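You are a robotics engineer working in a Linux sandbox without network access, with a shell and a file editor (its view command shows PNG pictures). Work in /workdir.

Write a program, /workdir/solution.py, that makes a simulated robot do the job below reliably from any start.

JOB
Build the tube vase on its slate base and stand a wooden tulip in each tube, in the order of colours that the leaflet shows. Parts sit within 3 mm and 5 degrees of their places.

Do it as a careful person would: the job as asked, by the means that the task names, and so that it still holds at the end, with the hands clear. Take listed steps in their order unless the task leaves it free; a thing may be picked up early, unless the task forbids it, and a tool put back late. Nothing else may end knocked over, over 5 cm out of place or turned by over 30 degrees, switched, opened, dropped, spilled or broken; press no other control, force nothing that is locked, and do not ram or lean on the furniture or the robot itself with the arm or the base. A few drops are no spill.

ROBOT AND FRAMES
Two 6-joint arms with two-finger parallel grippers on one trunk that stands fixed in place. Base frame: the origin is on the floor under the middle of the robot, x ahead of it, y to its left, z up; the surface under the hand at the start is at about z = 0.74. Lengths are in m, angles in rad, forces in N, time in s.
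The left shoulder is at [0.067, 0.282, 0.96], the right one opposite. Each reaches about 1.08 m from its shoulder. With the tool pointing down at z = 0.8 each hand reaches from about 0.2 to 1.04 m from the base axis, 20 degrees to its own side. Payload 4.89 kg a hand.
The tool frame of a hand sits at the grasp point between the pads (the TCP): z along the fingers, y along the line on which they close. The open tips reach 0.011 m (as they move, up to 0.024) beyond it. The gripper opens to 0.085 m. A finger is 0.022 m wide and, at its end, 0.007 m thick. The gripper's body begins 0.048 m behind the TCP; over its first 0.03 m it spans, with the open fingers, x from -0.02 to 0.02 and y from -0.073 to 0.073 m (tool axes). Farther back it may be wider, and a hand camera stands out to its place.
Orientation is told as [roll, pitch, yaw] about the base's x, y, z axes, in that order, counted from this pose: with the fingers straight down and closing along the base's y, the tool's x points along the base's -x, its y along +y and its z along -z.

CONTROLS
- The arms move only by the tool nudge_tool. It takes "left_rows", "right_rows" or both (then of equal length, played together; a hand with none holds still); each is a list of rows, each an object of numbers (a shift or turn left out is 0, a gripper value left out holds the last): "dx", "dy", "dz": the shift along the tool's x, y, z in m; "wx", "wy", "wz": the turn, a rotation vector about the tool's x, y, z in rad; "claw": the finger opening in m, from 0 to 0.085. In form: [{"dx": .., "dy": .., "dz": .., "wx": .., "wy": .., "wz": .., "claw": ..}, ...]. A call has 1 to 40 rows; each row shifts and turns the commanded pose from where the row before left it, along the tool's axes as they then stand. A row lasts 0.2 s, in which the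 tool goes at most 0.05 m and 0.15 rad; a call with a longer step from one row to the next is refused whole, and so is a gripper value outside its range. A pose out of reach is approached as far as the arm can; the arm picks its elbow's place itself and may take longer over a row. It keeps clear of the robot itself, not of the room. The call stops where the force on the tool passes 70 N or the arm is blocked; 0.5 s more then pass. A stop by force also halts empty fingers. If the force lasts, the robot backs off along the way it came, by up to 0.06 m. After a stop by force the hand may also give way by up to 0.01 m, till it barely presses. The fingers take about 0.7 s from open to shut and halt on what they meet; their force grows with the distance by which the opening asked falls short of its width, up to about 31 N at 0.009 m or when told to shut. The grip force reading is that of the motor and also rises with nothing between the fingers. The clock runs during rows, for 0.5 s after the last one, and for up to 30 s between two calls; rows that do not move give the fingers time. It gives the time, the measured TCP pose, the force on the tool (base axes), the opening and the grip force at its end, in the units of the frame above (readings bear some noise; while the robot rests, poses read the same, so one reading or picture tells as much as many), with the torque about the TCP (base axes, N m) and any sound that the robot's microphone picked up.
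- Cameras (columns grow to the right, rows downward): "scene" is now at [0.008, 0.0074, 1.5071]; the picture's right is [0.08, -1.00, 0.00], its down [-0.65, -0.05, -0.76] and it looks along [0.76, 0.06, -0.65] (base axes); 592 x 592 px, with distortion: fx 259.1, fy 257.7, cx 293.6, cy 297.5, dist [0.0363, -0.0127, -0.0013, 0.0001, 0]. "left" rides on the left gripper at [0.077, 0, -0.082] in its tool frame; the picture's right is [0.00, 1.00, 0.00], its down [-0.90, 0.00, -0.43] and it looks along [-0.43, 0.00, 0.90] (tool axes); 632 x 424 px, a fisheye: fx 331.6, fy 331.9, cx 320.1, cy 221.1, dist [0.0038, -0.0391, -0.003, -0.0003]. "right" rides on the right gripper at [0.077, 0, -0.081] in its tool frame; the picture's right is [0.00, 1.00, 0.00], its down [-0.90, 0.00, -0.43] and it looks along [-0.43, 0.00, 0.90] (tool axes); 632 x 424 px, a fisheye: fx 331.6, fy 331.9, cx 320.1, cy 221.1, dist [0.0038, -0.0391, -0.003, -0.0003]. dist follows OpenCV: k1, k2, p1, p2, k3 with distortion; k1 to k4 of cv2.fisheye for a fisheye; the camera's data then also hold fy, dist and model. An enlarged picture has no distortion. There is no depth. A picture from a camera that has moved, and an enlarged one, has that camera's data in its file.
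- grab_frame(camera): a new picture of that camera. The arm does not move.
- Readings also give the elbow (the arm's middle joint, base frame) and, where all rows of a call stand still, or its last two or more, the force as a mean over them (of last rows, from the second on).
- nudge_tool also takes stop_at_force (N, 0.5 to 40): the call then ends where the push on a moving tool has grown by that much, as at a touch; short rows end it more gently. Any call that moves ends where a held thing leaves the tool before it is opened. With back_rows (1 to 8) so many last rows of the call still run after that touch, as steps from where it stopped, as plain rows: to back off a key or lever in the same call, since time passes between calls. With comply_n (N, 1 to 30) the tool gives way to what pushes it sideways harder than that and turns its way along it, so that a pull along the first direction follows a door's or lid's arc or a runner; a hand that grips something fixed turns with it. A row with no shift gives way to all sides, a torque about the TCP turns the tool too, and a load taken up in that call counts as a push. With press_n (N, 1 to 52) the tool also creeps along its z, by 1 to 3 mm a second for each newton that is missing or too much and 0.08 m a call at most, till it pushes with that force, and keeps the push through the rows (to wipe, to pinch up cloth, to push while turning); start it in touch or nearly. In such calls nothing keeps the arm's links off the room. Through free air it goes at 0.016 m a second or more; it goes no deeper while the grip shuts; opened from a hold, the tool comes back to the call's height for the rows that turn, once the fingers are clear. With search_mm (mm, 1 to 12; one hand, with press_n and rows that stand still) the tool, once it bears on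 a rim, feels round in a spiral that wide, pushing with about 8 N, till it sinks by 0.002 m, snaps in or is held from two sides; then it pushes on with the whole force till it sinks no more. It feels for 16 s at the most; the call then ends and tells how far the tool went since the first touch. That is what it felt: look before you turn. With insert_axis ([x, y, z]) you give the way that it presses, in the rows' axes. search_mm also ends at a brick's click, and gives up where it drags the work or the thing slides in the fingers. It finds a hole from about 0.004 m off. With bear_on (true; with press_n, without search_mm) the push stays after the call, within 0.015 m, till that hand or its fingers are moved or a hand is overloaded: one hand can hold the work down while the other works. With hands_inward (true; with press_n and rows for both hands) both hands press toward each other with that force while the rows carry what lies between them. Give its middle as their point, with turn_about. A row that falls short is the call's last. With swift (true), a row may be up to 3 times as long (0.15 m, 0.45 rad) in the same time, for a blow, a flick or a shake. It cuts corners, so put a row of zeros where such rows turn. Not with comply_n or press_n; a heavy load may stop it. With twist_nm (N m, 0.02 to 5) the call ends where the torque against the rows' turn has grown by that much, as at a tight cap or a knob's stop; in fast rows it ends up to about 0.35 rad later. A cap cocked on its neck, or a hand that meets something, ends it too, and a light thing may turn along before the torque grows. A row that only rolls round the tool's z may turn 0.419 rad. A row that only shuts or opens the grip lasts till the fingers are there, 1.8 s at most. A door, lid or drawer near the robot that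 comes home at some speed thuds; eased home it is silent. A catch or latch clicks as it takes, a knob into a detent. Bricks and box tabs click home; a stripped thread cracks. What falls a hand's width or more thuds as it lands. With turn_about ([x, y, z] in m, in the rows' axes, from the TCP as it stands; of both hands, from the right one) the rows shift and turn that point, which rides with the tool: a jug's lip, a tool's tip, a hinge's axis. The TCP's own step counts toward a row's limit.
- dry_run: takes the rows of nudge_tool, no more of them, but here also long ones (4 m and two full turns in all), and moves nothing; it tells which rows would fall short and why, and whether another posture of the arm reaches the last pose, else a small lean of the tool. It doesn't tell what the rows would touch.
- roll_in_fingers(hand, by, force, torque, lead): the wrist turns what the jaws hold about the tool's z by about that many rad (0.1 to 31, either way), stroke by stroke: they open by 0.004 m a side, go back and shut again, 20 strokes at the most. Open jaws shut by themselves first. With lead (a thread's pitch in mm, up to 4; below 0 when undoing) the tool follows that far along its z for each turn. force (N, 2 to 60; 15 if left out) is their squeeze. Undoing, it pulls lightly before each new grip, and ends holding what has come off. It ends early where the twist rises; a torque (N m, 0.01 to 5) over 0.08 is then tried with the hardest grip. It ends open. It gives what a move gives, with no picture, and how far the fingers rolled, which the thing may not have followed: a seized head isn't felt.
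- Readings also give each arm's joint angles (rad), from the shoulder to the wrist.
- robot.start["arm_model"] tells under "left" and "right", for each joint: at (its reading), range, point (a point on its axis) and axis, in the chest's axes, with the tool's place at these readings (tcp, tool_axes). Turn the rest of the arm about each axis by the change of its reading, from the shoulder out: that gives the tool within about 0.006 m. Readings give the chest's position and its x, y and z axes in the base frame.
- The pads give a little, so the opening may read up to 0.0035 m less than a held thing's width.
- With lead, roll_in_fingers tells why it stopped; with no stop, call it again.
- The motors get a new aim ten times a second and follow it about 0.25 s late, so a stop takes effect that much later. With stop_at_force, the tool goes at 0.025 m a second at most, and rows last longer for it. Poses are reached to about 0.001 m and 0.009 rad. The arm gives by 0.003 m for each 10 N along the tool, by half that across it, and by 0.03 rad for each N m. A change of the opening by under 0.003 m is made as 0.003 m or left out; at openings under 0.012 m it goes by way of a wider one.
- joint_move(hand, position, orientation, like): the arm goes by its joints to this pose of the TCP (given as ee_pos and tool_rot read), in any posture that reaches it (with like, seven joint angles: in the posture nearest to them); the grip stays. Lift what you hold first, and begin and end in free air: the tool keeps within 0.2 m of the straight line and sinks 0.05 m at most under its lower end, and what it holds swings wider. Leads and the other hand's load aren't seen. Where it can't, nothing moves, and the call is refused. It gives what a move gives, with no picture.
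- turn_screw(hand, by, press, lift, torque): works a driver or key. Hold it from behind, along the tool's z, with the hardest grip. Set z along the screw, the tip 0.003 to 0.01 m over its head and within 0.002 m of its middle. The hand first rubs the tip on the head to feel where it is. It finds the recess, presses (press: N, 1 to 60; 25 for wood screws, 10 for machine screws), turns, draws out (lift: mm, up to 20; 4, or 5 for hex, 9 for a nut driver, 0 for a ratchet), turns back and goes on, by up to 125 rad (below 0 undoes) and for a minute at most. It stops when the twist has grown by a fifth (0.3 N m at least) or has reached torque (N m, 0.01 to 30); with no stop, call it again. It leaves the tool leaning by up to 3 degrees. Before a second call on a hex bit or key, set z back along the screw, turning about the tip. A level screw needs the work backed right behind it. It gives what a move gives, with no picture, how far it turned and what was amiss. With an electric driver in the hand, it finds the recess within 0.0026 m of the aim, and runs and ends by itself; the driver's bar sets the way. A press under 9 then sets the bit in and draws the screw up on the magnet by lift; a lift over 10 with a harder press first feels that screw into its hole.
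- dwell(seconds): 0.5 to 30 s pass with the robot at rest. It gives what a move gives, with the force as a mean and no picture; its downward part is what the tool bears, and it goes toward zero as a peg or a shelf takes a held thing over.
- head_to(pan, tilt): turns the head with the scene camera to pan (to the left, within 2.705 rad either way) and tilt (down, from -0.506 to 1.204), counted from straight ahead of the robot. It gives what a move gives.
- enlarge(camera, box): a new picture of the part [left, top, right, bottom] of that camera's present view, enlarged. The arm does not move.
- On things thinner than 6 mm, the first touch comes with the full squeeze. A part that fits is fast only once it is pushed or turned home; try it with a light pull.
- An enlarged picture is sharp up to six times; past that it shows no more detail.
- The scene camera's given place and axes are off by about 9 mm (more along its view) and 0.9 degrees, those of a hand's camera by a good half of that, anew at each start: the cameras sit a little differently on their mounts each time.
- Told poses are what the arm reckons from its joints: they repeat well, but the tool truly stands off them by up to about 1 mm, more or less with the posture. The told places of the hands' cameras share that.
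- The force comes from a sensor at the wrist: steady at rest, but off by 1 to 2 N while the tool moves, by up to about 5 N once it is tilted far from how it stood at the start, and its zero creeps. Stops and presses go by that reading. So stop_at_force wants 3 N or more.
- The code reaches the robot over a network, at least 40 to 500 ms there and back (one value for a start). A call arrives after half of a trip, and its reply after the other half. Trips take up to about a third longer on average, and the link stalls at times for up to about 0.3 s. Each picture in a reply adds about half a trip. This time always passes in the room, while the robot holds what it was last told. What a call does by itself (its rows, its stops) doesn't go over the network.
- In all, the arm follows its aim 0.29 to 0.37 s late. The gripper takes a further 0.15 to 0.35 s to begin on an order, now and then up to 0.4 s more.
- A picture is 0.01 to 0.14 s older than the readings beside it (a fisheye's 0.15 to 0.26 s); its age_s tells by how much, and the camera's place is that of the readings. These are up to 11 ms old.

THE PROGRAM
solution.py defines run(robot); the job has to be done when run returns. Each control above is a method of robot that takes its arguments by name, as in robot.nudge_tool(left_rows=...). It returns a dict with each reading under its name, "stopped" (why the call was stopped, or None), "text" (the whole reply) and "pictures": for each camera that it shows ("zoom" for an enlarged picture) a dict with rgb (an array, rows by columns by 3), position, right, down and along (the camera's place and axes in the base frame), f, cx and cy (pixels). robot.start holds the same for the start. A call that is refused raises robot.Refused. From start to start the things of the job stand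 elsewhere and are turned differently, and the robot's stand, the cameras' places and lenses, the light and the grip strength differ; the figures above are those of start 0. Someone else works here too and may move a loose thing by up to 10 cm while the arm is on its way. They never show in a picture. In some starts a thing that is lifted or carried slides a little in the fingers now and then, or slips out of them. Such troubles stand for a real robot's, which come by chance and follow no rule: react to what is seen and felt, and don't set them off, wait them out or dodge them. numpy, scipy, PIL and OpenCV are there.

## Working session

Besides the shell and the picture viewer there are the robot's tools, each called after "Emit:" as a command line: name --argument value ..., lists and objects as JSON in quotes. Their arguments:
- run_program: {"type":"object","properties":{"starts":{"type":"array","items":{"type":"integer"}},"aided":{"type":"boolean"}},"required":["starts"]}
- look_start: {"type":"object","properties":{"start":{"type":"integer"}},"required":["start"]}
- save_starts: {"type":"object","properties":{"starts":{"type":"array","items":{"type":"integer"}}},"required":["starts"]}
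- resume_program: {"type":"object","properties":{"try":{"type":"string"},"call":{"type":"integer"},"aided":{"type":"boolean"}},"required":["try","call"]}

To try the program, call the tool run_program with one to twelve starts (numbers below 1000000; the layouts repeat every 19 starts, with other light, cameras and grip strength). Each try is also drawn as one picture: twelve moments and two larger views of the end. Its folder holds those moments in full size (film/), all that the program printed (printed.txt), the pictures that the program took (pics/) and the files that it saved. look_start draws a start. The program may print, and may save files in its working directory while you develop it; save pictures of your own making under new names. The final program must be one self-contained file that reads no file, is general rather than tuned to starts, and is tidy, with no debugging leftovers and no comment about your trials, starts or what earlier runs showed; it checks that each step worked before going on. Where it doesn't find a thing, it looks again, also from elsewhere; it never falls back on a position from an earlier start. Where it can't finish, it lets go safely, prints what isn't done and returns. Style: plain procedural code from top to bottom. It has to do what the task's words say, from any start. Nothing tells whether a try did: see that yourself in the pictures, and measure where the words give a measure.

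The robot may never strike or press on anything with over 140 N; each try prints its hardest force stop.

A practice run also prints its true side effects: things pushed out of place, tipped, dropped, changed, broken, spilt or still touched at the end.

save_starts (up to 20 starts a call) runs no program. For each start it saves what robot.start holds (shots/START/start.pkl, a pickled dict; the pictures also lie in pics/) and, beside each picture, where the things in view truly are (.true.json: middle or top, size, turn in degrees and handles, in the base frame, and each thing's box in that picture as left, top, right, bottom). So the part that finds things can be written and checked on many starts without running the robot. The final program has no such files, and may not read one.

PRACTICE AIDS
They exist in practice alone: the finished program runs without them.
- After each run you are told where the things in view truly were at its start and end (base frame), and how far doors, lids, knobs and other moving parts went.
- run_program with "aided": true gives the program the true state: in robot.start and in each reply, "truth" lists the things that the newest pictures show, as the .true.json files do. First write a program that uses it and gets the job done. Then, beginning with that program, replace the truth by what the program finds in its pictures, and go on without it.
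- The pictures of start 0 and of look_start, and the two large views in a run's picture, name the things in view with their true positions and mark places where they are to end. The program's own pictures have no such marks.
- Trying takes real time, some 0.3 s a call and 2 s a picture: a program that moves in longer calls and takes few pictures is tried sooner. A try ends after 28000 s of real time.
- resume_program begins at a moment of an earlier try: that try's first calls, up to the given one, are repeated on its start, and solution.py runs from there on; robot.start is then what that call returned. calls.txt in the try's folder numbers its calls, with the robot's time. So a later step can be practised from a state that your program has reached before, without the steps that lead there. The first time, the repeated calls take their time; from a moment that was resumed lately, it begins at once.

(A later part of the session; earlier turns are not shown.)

Emit:
run_program --starts '[196,197,198,199,200,201,202,203,204,205]'

```text
start 196: the program ran to its end; ended at 1544 s after 870 calls; force stops 0; side effects: none; picture: runs/053_start196/film.png
truly, at the start (base frame, m): slate base middle [0.87, -0.008, 0.752], turned -89.0 degrees; oak upright middle [0.789, -0.246, 0.822], turned -92.0 degrees; oak upright middle [0.787, -0.326, 0.822], turned -92.0 degrees; wide rail middle [0.653, -0.042, 0.746], turned -92.0 degrees; narrow rail middle [0.762, 0.007, 0.746], turned -82.0 degrees; glass tube middle [0.717, -0.237, 0.809], turned -74.0 degrees; wooden tulip middle [0.748, 0.325, 0.77], turned -91.0 degrees; glass tube middle [1.028, -0.237, 0.809], turned -149.0 degrees; wooden tulip middle [0.746, 0.225, 0.77], turned -91.0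 degrees; glass tube middle [0.636, -0.266, 0.809], turned 163.0 degrees; wooden tulip middle [0.75, 0.425, 0.77], turned -91.0 degrees; glass tube middle [0.695, -0.351, 0.809], turned -22.0 degrees; wooden tulip middle [0.747, 0.275, 0.77], turned -91.0 degrees; glass tube middle [0.638, -0.323, 0.809], turned 36.0 degrees; wooden tulip middle [0.749, 0.375, 0.77], turned -91.0 degrees; tube block middle [0.82, -0.307, 0.756], turned -92.0 degrees
truly, at the end (base frame, m): slate base middle [0.87, -0.008, 0.752], turned -89.0 degrees; oak upright middle [0.867, 0.127, 0.814], turned -89.0 degrees; oak upright middle [0.872, -0.141, 0.814], turned -89.0 degrees; wide rail middle [0.869, -0.007, 0.806], turned 91.0 degrees; narrow rail middle [0.87, -0.007, 0.866], turned -89.0 degrees; glass tube middle [0.868, 0.041, 0.827], turned -13.0 degrees; wooden tulip middle [0.867, 0.083, 0.886], turned -108.0 degrees; glass tube middle [0.867, 0.089, 0.827], turned -103.0 degrees; wooden tulip middle [0.87, 0.044, 0.887], turned -104.0 degrees; glass tube middle [0.871, -0.055, 0.827], turned -121.0 degrees; wooden tulip middle [0.87, -0.012, 0.886], turned -131.0 degrees; glass tube middle [0.87, -0.007, 0.827], turned 54.0 degrees; wooden tulip middle [0.871, -0.06, 0.886], turned -104.0 degrees; glass tube middle [0.872, -0.103, 0.827], turned 53.0 degrees; wooden tulip middle [0.876, -0.105, 0.886], turned -89.0 degrees
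The vase is built and the tulips stand in the leaflet's order.

start 197: the program ran to its end; ended at 1425 s after 898 calls; force stops 0; side effects: none; picture: runs/053_start197/film.png
truly, at the start (base frame, m): slate base middle [0.897, 0.041, 0.752], turned -86.0 degrees; oak upright middle [0.833, -0.205, 0.822], turned -90.0 degrees; oak upright middle [0.833, -0.285, 0.822], turned -90.0 degrees; wide rail middle [0.7, 0.045, 0.746], turned -91.0 degrees; narrow rail middle [0.788, 0.028, 0.746], turned -89.0 degrees; glass tube middle [0.636, -0.02, 0.809], turned -14.0 degrees; wooden tulip middle [0.786, 0.363, 0.77], turned -85.0 degrees; glass tube middle [1.031, -0.204, 0.809], turned -76.0 degrees; wooden tulip middle [0.795, 0.264, 0.77], turned -85.0 degrees; glass tube middle [0.966, -0.402, 0.809], turned 22.0 degrees; wooden tulip middle [0.777, 0.463, 0.77], turned -85.0 degrees; glass tube middle [0.708, -0.212, 0.809], turned 12.0 degrees; wooden tulip middle [0.791, 0.313, 0.77], turned -85.0 degrees; glass tube middle [0.684, -0.155, 0.809], turned -82.0 degrees; wooden tulip middle [0.782, 0.413, 0.77], turned -85.0 degrees; tube block middle [0.865, -0.265, 0.756], turned -90.0 degrees
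truly, at the end (base frame, m): slate base middle [0.897, 0.041, 0.752], turned -86.0 degrees; oak upright middle [0.906, -0.093, 0.814], turned -86.0 degrees; oak upright middle [0.889, 0.175, 0.814], turned -86.0 degrees; wide rail middle [0.897, 0.042, 0.806], turned -86.0 degrees; narrow rail middle [0.897, 0.042, 0.866], turned -86.0 degrees; glass tube middle [0.892, 0.137, 0.827], turned -35.0 degrees; wooden tulip middle [0.896, 0.136, 0.887], turned -104.0 degrees; glass tube middle [0.897, 0.042, 0.827], turned -43.0 degrees; wooden tulip middle [0.899, 0.088, 0.886], turned -90.0 degrees; glass tube middle [0.894, 0.089, 0.827], turned 74.0 degrees; wooden tulip middle [0.893, 0.044, 0.886], turned -122.0 degrees; glass tube middle [0.903, -0.054, 0.827], turned 62.0 degrees; wooden tulip middle [0.902, -0.006, 0.886], turned -104.0 degrees; glass tube middle [0.901, -0.006, 0.827], turned -26.0 degrees; wooden tulip middle [0.904, -0.05, 0.887], turned -75.0 degrees
Trouble: the left hand was stopped: stopped in row 5 (left hand): the held thing left the tool; the commanded pose is now the measured one.
The vase is built and the tulips stand in the leaflet's order.

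start 198: the program ran to its end; ended at 1216 s after 808 calls; force stops 0; side effects: none; picture: runs/053_start198/film.png
truly, at the start (base frame, m): slate base middle [0.786, -0.012, 0.752], turned -91.0 degrees; oak upright middle [0.713, -0.249, 0.822], turned -88.0 degrees; oak upright middle [0.716, -0.329, 0.822], turned -88.0 degrees; wide rail middle [0.58, -0.015, 0.746], turned -98.0 degrees; narrow rail middle [0.688, -0.014, 0.746], turned -93.0 degrees; glass tube middle [0.889, -0.168, 0.809], turned 35.0 degrees; wooden tulip middle [0.732, 0.303, 0.77], turned -100.0 degrees; glass tube middle [0.994, -0.324, 0.809], turned 122.0 degrees; wooden tulip middle [0.716, 0.205, 0.77], turned -100.0 degrees; glass tube middle [0.595, -0.234, 0.809], turned 59.0 degrees; wooden tulip middle [0.749, 0.402, 0.77], turned -100.0 degrees; glass tube middle [1.015, -0.214, 0.809], turned -84.0 degrees; wooden tulip middle [0.724, 0.254, 0.77], turned -100.0 degrees; glass tube middle [0.6, -0.372, 0.809], turned -121.0 degrees; wooden tulip middle [0.741, 0.353, 0.77], turned -100.0 degrees; tulip rest middle [0.73, 0.305, 0.756], turned -100.0 degrees
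truly, at the end (base frame, m): slate base middle [0.786, -0.012, 0.752], turned -91.0 degrees; oak upright middle [0.783, -0.146, 0.814], turned -91.0 degrees; oak upright middle [0.789, 0.122, 0.814], turned -91.0 degrees; wide rail middle [0.786, -0.011, 0.806], turned -91.0 degrees; narrow rail middle [0.787, -0.011, 0.866], turned -91.0 degrees; glass tube middle [0.787, 0.037, 0.827], turned 79.0 degrees; wooden tulip middle [0.791, 0.08, 0.886], turned -106.0 degrees; glass tube middle [0.787, -0.011, 0.827], turned -179.0 degrees; wooden tulip middle [0.783, 0.033, 0.886], turned -93.0 degrees; glass tube middle [0.786, -0.06, 0.827], turned 148.0 degrees; wooden tulip middle [0.781, -0.012, 0.886], turned -133.0 degrees; glass tube middle [0.788, 0.084, 0.827], turned -25.0 degrees; wooden tulip middle [0.79, -0.063, 0.886], turned -106.0 degrees; glass tube middle [0.785, -0.108, 0.827], turned -18.0 degrees; wooden tulip middle [0.789, -0.111, 0.886], turned -103.0 degrees; dipping dish middle [0.676, -0.516, 0.756], turned 180.0 degrees
The vase is built and the tulips stand in the leaflet's order.

start 199: the program ran to its end; ended at 1161 s after 404 calls; force stops 0; side effects: none; picture: runs/053_start199/film.png
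truly, at the start (base frame, m): slate base middle [0.832, 0.08, 0.752], turned -93.0 degrees; oak upright middle [0.756, -0.184, 0.822], turned -89.0 degrees; oak upright middle [0.758, -0.264, 0.822], turned -89.0 degrees; wide rail middle [0.658, 0.061, 0.746], turned -90.0 degrees; narrow rail middle [0.732, 0.091, 0.746], turned -90.0 degrees; glass tube middle [0.587, 0.055, 0.809], turned 139.0 degrees; wooden tulip middle [0.808, 0.413, 0.77], turned -88.0 degrees; glass tube middle [0.921, 0.031, 0.809], turned -6.0 degrees; wooden tulip middle [0.812, 0.314, 0.77], turned -88.0 degrees; glass tube middle [0.632, -0.212, 0.809], turned -112.0 degrees; wooden tulip middle [0.804, 0.513, 0.77], turned -88.0 degrees; glass tube middle [0.952, -0.098, 0.809], turned -120.0 degrees; wooden tulip middle [0.81, 0.364, 0.77], turned -88.0 degrees; glass tube middle [1.012, -0.107, 0.809], turned -52.0 degrees; wooden tulip middle [0.806, 0.463, 0.77], turned -88.0 degrees; tulip rest middle [0.805, 0.414, 0.756], turned -88.0 degrees
truly, at the end (base frame, m): slate base middle [0.832, 0.08, 0.752], turned -93.0 degrees; oak upright middle [0.825, -0.054, 0.814], turned -93.0 degrees; oak upright middle [0.839, 0.213, 0.814], turned -93.0 degrees; wide rail middle [0.658, 0.061, 0.746], turned -90.0 degrees; narrow rail middle [0.732, 0.091, 0.746], turned -90.0 degrees; glass tube middle [0.587, 0.055, 0.809], turned 139.0 degrees; wooden tulip middle [0.808, 0.413, 0.77], turned -88.0 degrees; glass tube middle [0.921, 0.031, 0.809], turned -6.0 degrees; wooden tulip middle [0.812, 0.314, 0.77], turned -88.0 degrees; glass tube middle [0.632, -0.212, 0.809], turned -112.0 degrees; wooden tulip middle [0.804, 0.513, 0.77], turned -88.0 degrees; glass tube middle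 [0.952, -0.098, 0.809], turned -120.0 degrees; wooden tulip middle [0.81, 0.364, 0.77], turned -88.0 degrees; glass tube middle [1.012, -0.107, 0.809], turned -52.0 degrees; wooden tulip middle [0.806, 0.463, 0.77], turned -88.0 degrees
Trouble: no hand can take a wide rail where it seems to lie.
Stopped: the narrow rail cannot be found.
Not done: the wide rail, the narrow rail, the first tube from the left, the second tube from the left, the third tube from the left, the fourth tube from the left, the fifth tube from the left, the first tulip from the right, the second tulip from the right, the third tulip from the right, the fourth tulip from the right, the fifth tulip from the right.

start 200: the program ran to its end; ended at 1485 s after 879 calls; force stops 0; side effects: none; picture: runs/053_start200/film.png
truly, at the start (base frame, m): slate base middle [0.793, 0.011, 0.752], turned -96.0 degrees; oak upright middle [0.733, -0.255, 0.822], turned -90.0 degrees; oak upright middle [0.733, -0.335, 0.822], turned -90.0 degrees; wide rail middle [0.601, -0.044, 0.746], turned -86.0 degrees; narrow rail middle [0.692, 0.007, 0.746], turned -91.0 degrees; glass tube middle [0.908, -0.362, 0.809], turned 52.0 degrees; wooden tulip middle [0.747, 0.322, 0.77], turned -88.0 degrees; glass tube middle [0.892, -0.064, 0.809], turned 2.0 degrees; wooden tulip middle [0.75, 0.222, 0.77], turned -88.0 degrees; glass tube middle [0.885, -0.277, 0.809], turned -21.0 degrees; wooden tulip middle [0.743, 0.422, 0.77], turned -88.0 degrees; glass tube middle [0.922, -0.153, 0.809], turned 84.0 degrees; wooden tulip middle [0.749, 0.272, 0.77], turned -88.0 degrees; glass tube middle [0.561, -0.258, 0.809], turned -95.0 degrees; wooden tulip middle [0.745, 0.372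, 0.77], turned -88.0 degrees; tulip rest middle [0.744, 0.323, 0.756], turned -88.0 degrees
truly, at the end (base frame, m): slate base middle [0.793, 0.011, 0.752], turned -96.0 degrees; oak upright middle [0.78, -0.122, 0.814], turned -96.0 degrees; oak upright middle [0.807, 0.145, 0.814], turned -96.0 degrees; wide rail middle [0.793, 0.012, 0.806], turned -96.0 degrees; narrow rail middle [0.794, 0.012, 0.866], turned -96.0 degrees; glass tube middle [0.799, 0.06, 0.827], turned 106.0 degrees; wooden tulip middle [0.805, 0.101, 0.886], turned -112.0 degrees; glass tube middle [0.783, -0.084, 0.827], turned 42.0 degrees; wooden tulip middle [0.802, 0.055, 0.886], turned -65.0 degrees; glass tube middle [0.793, 0.012, 0.827], turned 18.0 degrees; wooden tulip middle [0.798, 0.012, 0.887], turned -122.0 degrees; glass tube middle [0.804, 0.107, 0.827], turned 123.0 degrees; wooden tulip middle [0.79, -0.041, 0.886], turned -99.0 degrees; glass tube middle [0.788, -0.036, 0.827], turned -117.0 degrees; wooden tulip middle [0.783, -0.08, 0.887], turned -81.0 degrees; dipping dish middle [0.676, -0.516, 0.756], turned 180.0 degrees
The vase is built and the tulips stand in the leaflet's order.

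start 201: the program ran to its end; ended at 1353 s after 827 calls; force stops 0; side effects: none; picture: runs/053_start201/film.png
truly, at the start (base frame, m): slate base middle [0.819, 0.003, 0.752], turned 88.0 degrees; oak upright middle [0.733, -0.255, 0.822], turned -90.0 degrees; oak upright middle [0.733, -0.335, 0.822], turned -90.0 degrees; wide rail middle [0.61, -0.053, 0.746], turned 89.0 degrees; narrow rail middle [0.69, 0.016, 0.746], turned -91.0 degrees; glass tube middle [0.63, -0.33, 0.809], turned 70.0 degrees; wooden tulip middle [0.745, 0.32, 0.77], turned -87.0 degrees; glass tube middle [0.969, -0.173, 0.809], turned 55.0 degrees; wooden tulip middle [0.749, 0.22, 0.77], turned -87.0 degrees; glass tube middle [0.809, -0.181, 0.809], turned -118.0 degrees; wooden tulip middle [0.74, 0.42, 0.77], turned -87.0 degrees; glass tube middle [0.619, -0.271, 0.809], turned -85.0 degrees; wooden tulip middle [0.747, 0.27, 0.77], turned -87.0 degrees; glass tube middle [0.901, -0.152, 0.809], turned 65.0 degrees; wooden tulip middle [0.742, 0.37, 0.77], turned -87.0 degrees; tulip rest middle [0.742, 0.32, 0.756], turned -87.0 degrees
truly, at the end (base frame, m): slate base middle [0.819, 0.003, 0.752], turned 88.0 degrees; oak upright middle [0.814, -0.131, 0.814], turned -92.0 degrees; oak upright middle [0.824, 0.137, 0.814], turned -92.0 degrees; wide rail middle [0.82, 0.003, 0.806], turned 88.0 degrees; narrow rail middle [0.82, 0.003, 0.866], turned -92.0 degrees; glass tube middle [0.819, 0.003, 0.827], turned 152.0 degrees; wooden tulip middle [0.822, 0.094, 0.886], turned -111.0 degrees; glass tube middle [0.818, -0.045, 0.827], turned 83.0 degrees; wooden tulip middle [0.82, 0.046, 0.886], turned -78.0 degrees; glass tube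 middle [0.815, -0.093, 0.827], turned -137.0 degrees; wooden tulip middle [0.815, 0.005, 0.886], turned -135.0 degrees; glass tube middle [0.821, 0.051, 0.827], turned -12.0 degrees; wooden tulip middle [0.819, -0.051, 0.886], turned -104.0 degrees; glass tube middle [0.823, 0.099, 0.827], turned 78.0 degrees; wooden tulip middle [0.811, -0.093, 0.886], turned -94.0 degrees; dipping dish middle [0.676, -0.516, 0.756], turned 180.0 degrees
The vase is built and the tulips stand in the leaflet's order.

start 202: the program ran to its end; ended at 1408 s after 801 calls; force stops 0; side effects: none; picture: runs/053_start202/film.png
truly, at the start (base frame, m): slate base middle [0.805, 0.008, 0.752], turned -93.0 degrees; oak upright middle [0.733, -0.255, 0.822], turned -90.0 degrees; oak upright middle [0.733, -0.335, 0.822], turned -90.0 degrees; wide rail middle [0.577, -0.002, 0.746], turned -95.0 degrees; narrow rail middle [0.684, -0.012, 0.746], turned -78.0 degrees; glass tube middle [0.622, -0.236, 0.809], turned 9.0 degrees; wooden tulip middle [0.75, 0.314, 0.77], turned -90.0 degrees; glass tube middle [0.923, -0.242, 0.809], turned 168.0 degrees; wooden tulip middle [0.75, 0.214, 0.77], turned -90.0 degrees; glass tube middle [0.586, -0.338, 0.809], turned 139.0 degrees; wooden tulip middle [0.751, 0.414, 0.77], turned -90.0 degrees; glass tube middle [0.568, -0.206, 0.809], turned 137.0 degrees; wooden tulip middle [0.75, 0.264, 0.77], turned -90.0 degrees; glass tube middle [0.897, -0.389, 0.809], turned 103.0 degrees; wooden tulip middle [0.75, 0.364, 0.77], turned -90.0 degrees; tulip rest middle [0.748, 0.314, 0.756], turned -90.0 degrees
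truly, at the end (base frame, m): slate base middle [0.805, 0.008, 0.752], turned -93.0 degrees; oak upright middle [0.798, -0.125, 0.814], turned -93.0 degrees; oak upright middle [0.812, 0.142, 0.814], turned -93.0 degrees; wide rail middle [0.805, 0.009, 0.806], turned -93.0 degrees; narrow rail middle [0.805, 0.009, 0.866], turned -93.0 degrees; glass tube middle [0.804, 0.009, 0.827], turned 81.0 degrees; wooden tulip middle [0.806, 0.1, 0.886], turned -109.0 degrees; glass tube middle [0.807, 0.057, 0.827], turned -150.0 degrees; wooden tulip middle [0.804, 0.053, 0.886], turned -70.0 degrees; glass tube middle [0.799, -0.087, 0.827], turned -119.0 degrees; wooden tulip middle [0.8, 0.011, 0.886], turned -117.0 degrees; glass tube middle [0.802, -0.039, 0.827], turned -152.0 degrees; wooden tulip middle [0.799, -0.043, 0.886], turned -95.0 degrees; glass tube middle [0.809, 0.105, 0.827], turned 160.0 degrees; wooden tulip middle [0.801, -0.092, 0.886], turned -82.0 degrees; dipping dish middle [0.676, -0.516, 0.756], turned 180.0 degrees
The vase is built and the tulips stand in the leaflet's order.

start 203: the program ran to its end; ended at 1306 s after 841 calls; force stops 0; side effects: none; picture: runs/053_start203/film.png
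truly, at the start (base frame, m): slate base middle [0.853, 0.097, 0.752], turned -89.0 degrees; oak upright middle [0.777, -0.163, 0.822], turned -90.0 degrees; oak upright middle [0.777, -0.243, 0.822], turned -90.0 degrees; wide rail middle [0.63, 0.1, 0.746], turned -85.0 degrees; narrow rail middle [0.736, 0.088, 0.746], turned -83.0 degrees; glass tube middle [0.693, -0.17, 0.809], turned 49.0 degrees; wooden tulip middle [0.781, 0.409, 0.77], turned -90.0 degrees; glass tube middle [0.613, -0.175, 0.809], turned -158.0 degrees; wooden tulip middle [0.781, 0.309, 0.77], turned -90.0 degrees; glass tube middle [0.703, -0.286, 0.809], turned -176.0 degrees; wooden tulip middle [0.782, 0.509, 0.77], turned -90.0 degrees; glass tube middle [0.986, -0.028, 0.809], turned 171.0 degrees; wooden tulip middle [0.781, 0.359, 0.77], turned -90.0 degrees; glass tube middle [0.916, -0.232, 0.809], turned -156.0 degrees; wooden tulip middle [0.782, 0.459, 0.77], turned -90.0 degrees; tulip rest middle [0.779, 0.41, 0.756], turned -90.0 degrees
truly, at the end (base frame, m): slate base middle [0.853, 0.097, 0.752], turned -89.0 degrees; oak upright middle [0.854, -0.037, 0.814], turned -89.0 degrees; oak upright middle [0.851, 0.231, 0.814], turned -89.0 degrees; wide rail middle [0.852, 0.097, 0.806], turned -89.0 degrees; narrow rail middle [0.852, 0.097, 0.866], turned -89.0 degrees; glass tube middle [0.853, 0.049, 0.827], turned 77.0 degrees; wooden tulip middle [0.851, 0.187, 0.886], turned -106.0 degrees; glass tube middle [0.851, 0.193, 0.827], turned -172.0 degrees; wooden tulip middle [0.852, 0.144, 0.886], turned -66.0 degrees; glass tube middle [0.853, 0.098, 0.827], turned -144.0 degrees; wooden tulip middle [0.848, 0.1, 0.887], turned -121.0 degrees; glass tube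 middle [0.854, 0.001, 0.827], turned -143.0 degrees; wooden tulip middle [0.856, 0.045, 0.886], turned -98.0 degrees; glass tube middle [0.852, 0.145, 0.827], turned -125.0 degrees; wooden tulip middle [0.849, -0.001, 0.886], turned -89.0 degrees
The vase is built and the tulips stand in the leaflet's order.

start 204: the program ran to its end; ended at 1543 s after 859 calls; force stops 0; side effects: none; picture: runs/053_start204/film.png
truly, at the start (base frame, m): slate base middle [0.777, -0.003, 0.752], turned -93.0 degrees; oak upright middle [0.733, -0.255, 0.822], turned -90.0 degrees; oak upright middle [0.733, -0.335, 0.822], turned -90.0 degrees; wide rail middle [0.574, 0.0, 0.746], turned -82.0 degrees; narrow rail middle [0.668, -0.002, 0.746], turned -92.0 degrees; glass tube middle [0.875, -0.134, 0.809], turned 28.0 degrees; wooden tulip middle [0.7, 0.307, 0.77], turned -85.0 degrees; glass tube middle [0.895, -0.218, 0.809], turned -37.0 degrees; wooden tulip middle [0.709, 0.208, 0.77], turned -85.0 degrees; glass tube middle [0.632, -0.344, 0.809], turned -3.0 degrees; wooden tulip middle [0.69, 0.407, 0.77], turned -85.0 degrees; glass tube middle [0.914, -0.03, 0.809], turned 61.0 degrees; wooden tulip middle [0.704, 0.258, 0.77], turned -85.0 degrees; glass tube middle [0.948, -0.31, 0.809], turned 97.0 degrees; wooden tulip middle [0.695, 0.357, 0.77], turned -85.0 degrees; tulip rest middle [0.697, 0.308, 0.756], turned -85.0 degrees
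truly, at the end (base frame, m): slate base middle [0.777, -0.003, 0.752], turned -93.0 degrees; oak upright middle [0.784, 0.131, 0.814], turned -93.0 degrees; oak upright middle [0.771, -0.137, 0.814], turned -93.0 degrees; wide rail middle [0.778, -0.003, 0.806], turned -93.0 degrees; narrow rail middle [0.778, -0.003, 0.866], turned -93.0 degrees; glass tube middle [0.778, -0.003, 0.827], turned 55.0 degrees; wooden tulip middle [0.784, 0.087, 0.886], turned -109.0 degrees; glass tube middle [0.783, 0.093, 0.827], turned 3.0 degrees; wooden tulip middle [0.777, 0.041, 0.886], turned -86.0 degrees; glass tube middle [0.775, -0.05, 0.827], turned 85.0 degrees; wooden tulip middle [0.78, 0.001, 0.887], turned -117.0 degrees; glass tube middle [0.773, -0.1, 0.827], turned 89.0 degrees; wooden tulip middle [0.774, -0.056, 0.886], turned -110.0 degrees; glass tube middle [0.78, 0.045, 0.827], turned 154.0 degrees; wooden tulip middle [0.774, -0.105, 0.886], turned -83.0 degrees; dipping dish middle [0.676, -0.516, 0.756], turned 180.0 degrees
The vase is built and the tulips stand in the leaflet's order.

start 205: the program ran to its end; ended at 1418 s after 853 calls; force stops 0; side effects: none; picture: runs/053_start205/film.png
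truly, at the start (base frame, m): slate base middle [0.772, 0.116, 0.752], turned -91.0 degrees; oak upright middle [0.699, -0.187, 0.822], turned -88.0 degrees; oak upright middle [0.702, -0.267, 0.822], turned -88.0 degrees; wide rail middle [0.572, 0.098, 0.746], turned -83.0 degrees; narrow rail middle [0.678, 0.092, 0.746], turned -93.0 degrees; glass tube middle [1.009, 0.031, 0.809], turned -107.0 degrees; wooden tulip middle [0.723, 0.414, 0.77], turned -90.0 degrees; glass tube middle [0.951, -0.268, 0.809], turned 119.0 degrees; wooden tulip middle [0.723, 0.314, 0.77], turned -90.0 degrees; glass tube middle [0.888, -0.106, 0.809], turned 72.0 degrees; wooden tulip middle [0.723, 0.514, 0.77], turned -90.0 degrees; glass tube middle [0.542, -0.088, 0.809], turned 87.0 degrees; wooden tulip middle [0.723, 0.364, 0.77], turned -90.0 degrees; glass tube middle [0.569, -0.145, 0.809], turned 48.0 degrees; wooden tulip middle [0.723, 0.464, 0.77], turned -90.0 degrees; tube block middle [0.733, -0.246, 0.756], turned -88.0 degrees
truly, at the end (base frame, m): slate base middle [0.772, 0.116, 0.752], turned -91.0 degrees; oak upright middle [0.774, 0.25, 0.814], turned -91.0 degrees; oak upright middle [0.77, -0.018, 0.814], turned -91.0 degrees; wide rail middle [0.772, 0.115, 0.806], turned -91.0 degrees; narrow rail middle [0.772, 0.115, 0.866], turned -91.0 degrees; glass tube middle [0.771, 0.019, 0.827], turned -83.0 degrees; wooden tulip middle [0.774, 0.217, 0.887], turned -32.0 degrees; glass tube middle [0.773, 0.212, 0.827], turned 179.0 degrees; wooden tulip middle [0.778, 0.162, 0.886], turned -52.0 degrees; glass tube middle [0.773, 0.164, 0.827], turned 116.0 degrees; wooden tulip middle [0.769, 0.112, 0.886], turned -134.0 degrees; glass tube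 middle [0.773, 0.116, 0.827], turned 147.0 degrees; wooden tulip middle [0.771, 0.068, 0.886], turned -107.0 degrees; glass tube middle [0.771, 0.068, 0.827], turned 122.0 degrees; wooden tulip middle [0.772, 0.014, 0.886], turned -88.0 degrees; dipping dish middle [0.67, -0.504, 0.756], turned 180.0 degrees
Trouble: the tulip 2 does not lie in the fingers as it should.
The vase is built and the tulips stand in the leaflet's order.
```

View /workdir/runs/053_start199/film.png

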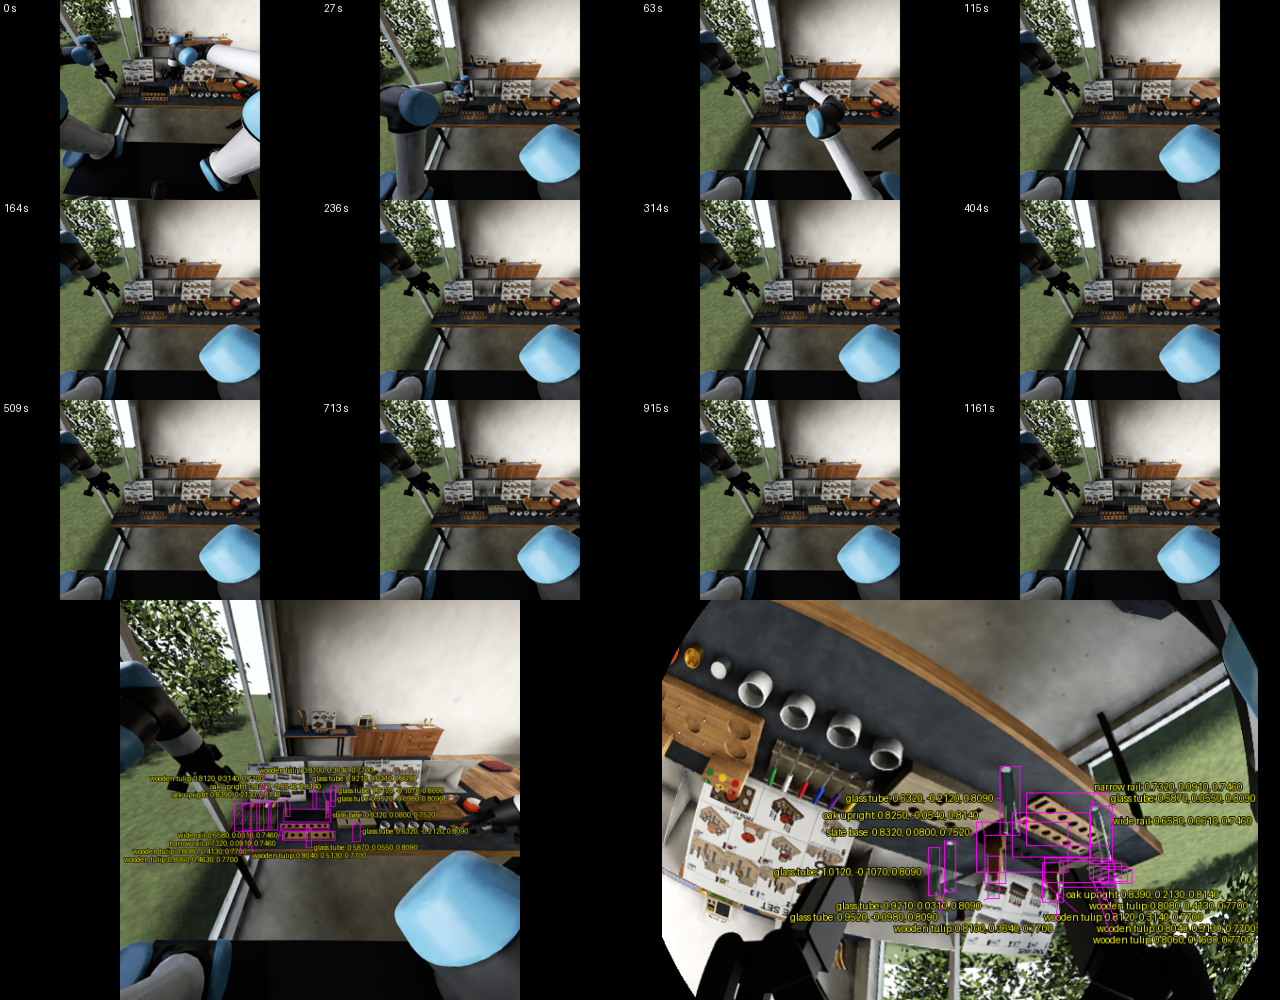

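```bash
cd /workdir; ls src; wc -l src/*; ls runs/053_start199 runs/053_start199/pics | head -150 | tr '\n' ' '; echo; cut -c1-110 runs/053_start199/calls.txt | awk '{print}' | sed -n '1,5p'
```

```text
10_head.py
20_shapes.py
30_vision.py
40_motion.py
50_survey.py
55_finders.py
57_seek.py
58_stock.py
60_plan.py
70_handle.py
75_centre.py
80_run.py
    80 src/10_head.py
   108 src/20_shapes.py
   294 src/30_vision.py
   288 src/40_motion.py
   142 src/50_survey.py
   132 src/55_finders.py
   176 src/57_seek.py
   197 src/58_stock.py
   212 src/60_plan.py
   308 src/70_handle.py
   105 src/75_centre.py
   212 src/80_run.py
  2254 total
runs/053_start199: calls.txt film film.png pics printed.txt solution.py  runs/053_start199/pics: 000_left.json 000_left.png 000_right.json 000_right.png 000_scene.json 000_scene.png 005_scene.json 005_scene.png 006_zoom.json 006_zoom.png 007_zoom.json 007_zoom.png 009_zoom.json 009_zoom.png 011_zoom.json 011_zoom.png 014_zoom.json 014_zoom.png 016_zoom.json 016_zoom.png 019_zoom.json 019_zoom.png 021_zoom.json 021_zoom.png 024_zoom.json 024_zoom.png 026_zoom.json 026_zoom.png 029_zoom.json 029_zoom.png 032_zoom.json 032_zoom.png 034_zoom.json 034_zoom.png 037_zoom.json 037_zoom.png 039_zoom.json 039_zoom.png 042_zoom.json 042_zoom.png 045_zoom.json 045_zoom.png 046_zoom.json 046_zoom.png 048_zoom.json 048_zoom.png 049_zoom.json 049_zoom.png 050_zoom.json 050_zoom.png 051_zoom.json 051_zoom.png 052_zoom.json 052_zoom.png 053_zoom.json 053_zoom.png 054_zoom.json 054_zoom.png 055_zoom.json 055_zoom.png 056_zoom.json 056_zoom.png 058_zoom.json 058_zoom.png 059_zoom.json 059_zoom.png 060_zoom.json 060_zoom.png 061_zoom.json 061_zoom.png 062_zoom.json 062_zoom.png 063_zoom.json 063_zoom.png 064_zoom.json 064_zoom.png 065_zoom.json 065_zoom.png 066_zoom.json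 066_zoom.png 067_zoom.json 067_zoom.png 068_zoom.json 068_zoom.png 070_zoom.json 070_zoom.png 071_zoom.json 071_zoom.png 072_zoom.json 072_zoom.png 073_zoom.json 073_zoom.png 074_zoom.json 074_zoom.png 075_zoom.json 075_zoom.png 076_zoom.json 076_zoom.png 079_zoom.json 079_zoom.png 081_zoom.json 081_zoom.png 083_zoom.json 083_zoom.png 085_zoom.json 085_zoom.png 087_zoom.json 087_zoom.png 090_zoom.json 090_zoom.png 091_zoom.json 091_zoom.png 093_zoom.json 093_zoom.png 095_zoom.json 095_zoom.png 098_zoom.json 098_zoom.png 099_zoom.json 099_zoom.png 101_zoom.json 101_zoom.png 103_zoom.json 103_zoom.png 105_zoom.json 105_zoom.png 107_zoom.json 107_zoom.png 109_zoom.json 109_zoom.png 112_zoom.json 112_zoom.png 113_zoom.json 113_zoom.png 115_zoom.json 115_zoom.png 117_zoom.json 117_zoom.png 120_zoom.json 120_zoom.png 121_zoom.json 
1 2.6 s nudge_tool
2 6.7 s nudge_tool
3 8.2 s head_to
4 8.5 s grab_frame
5 9.0 s enlarge
```

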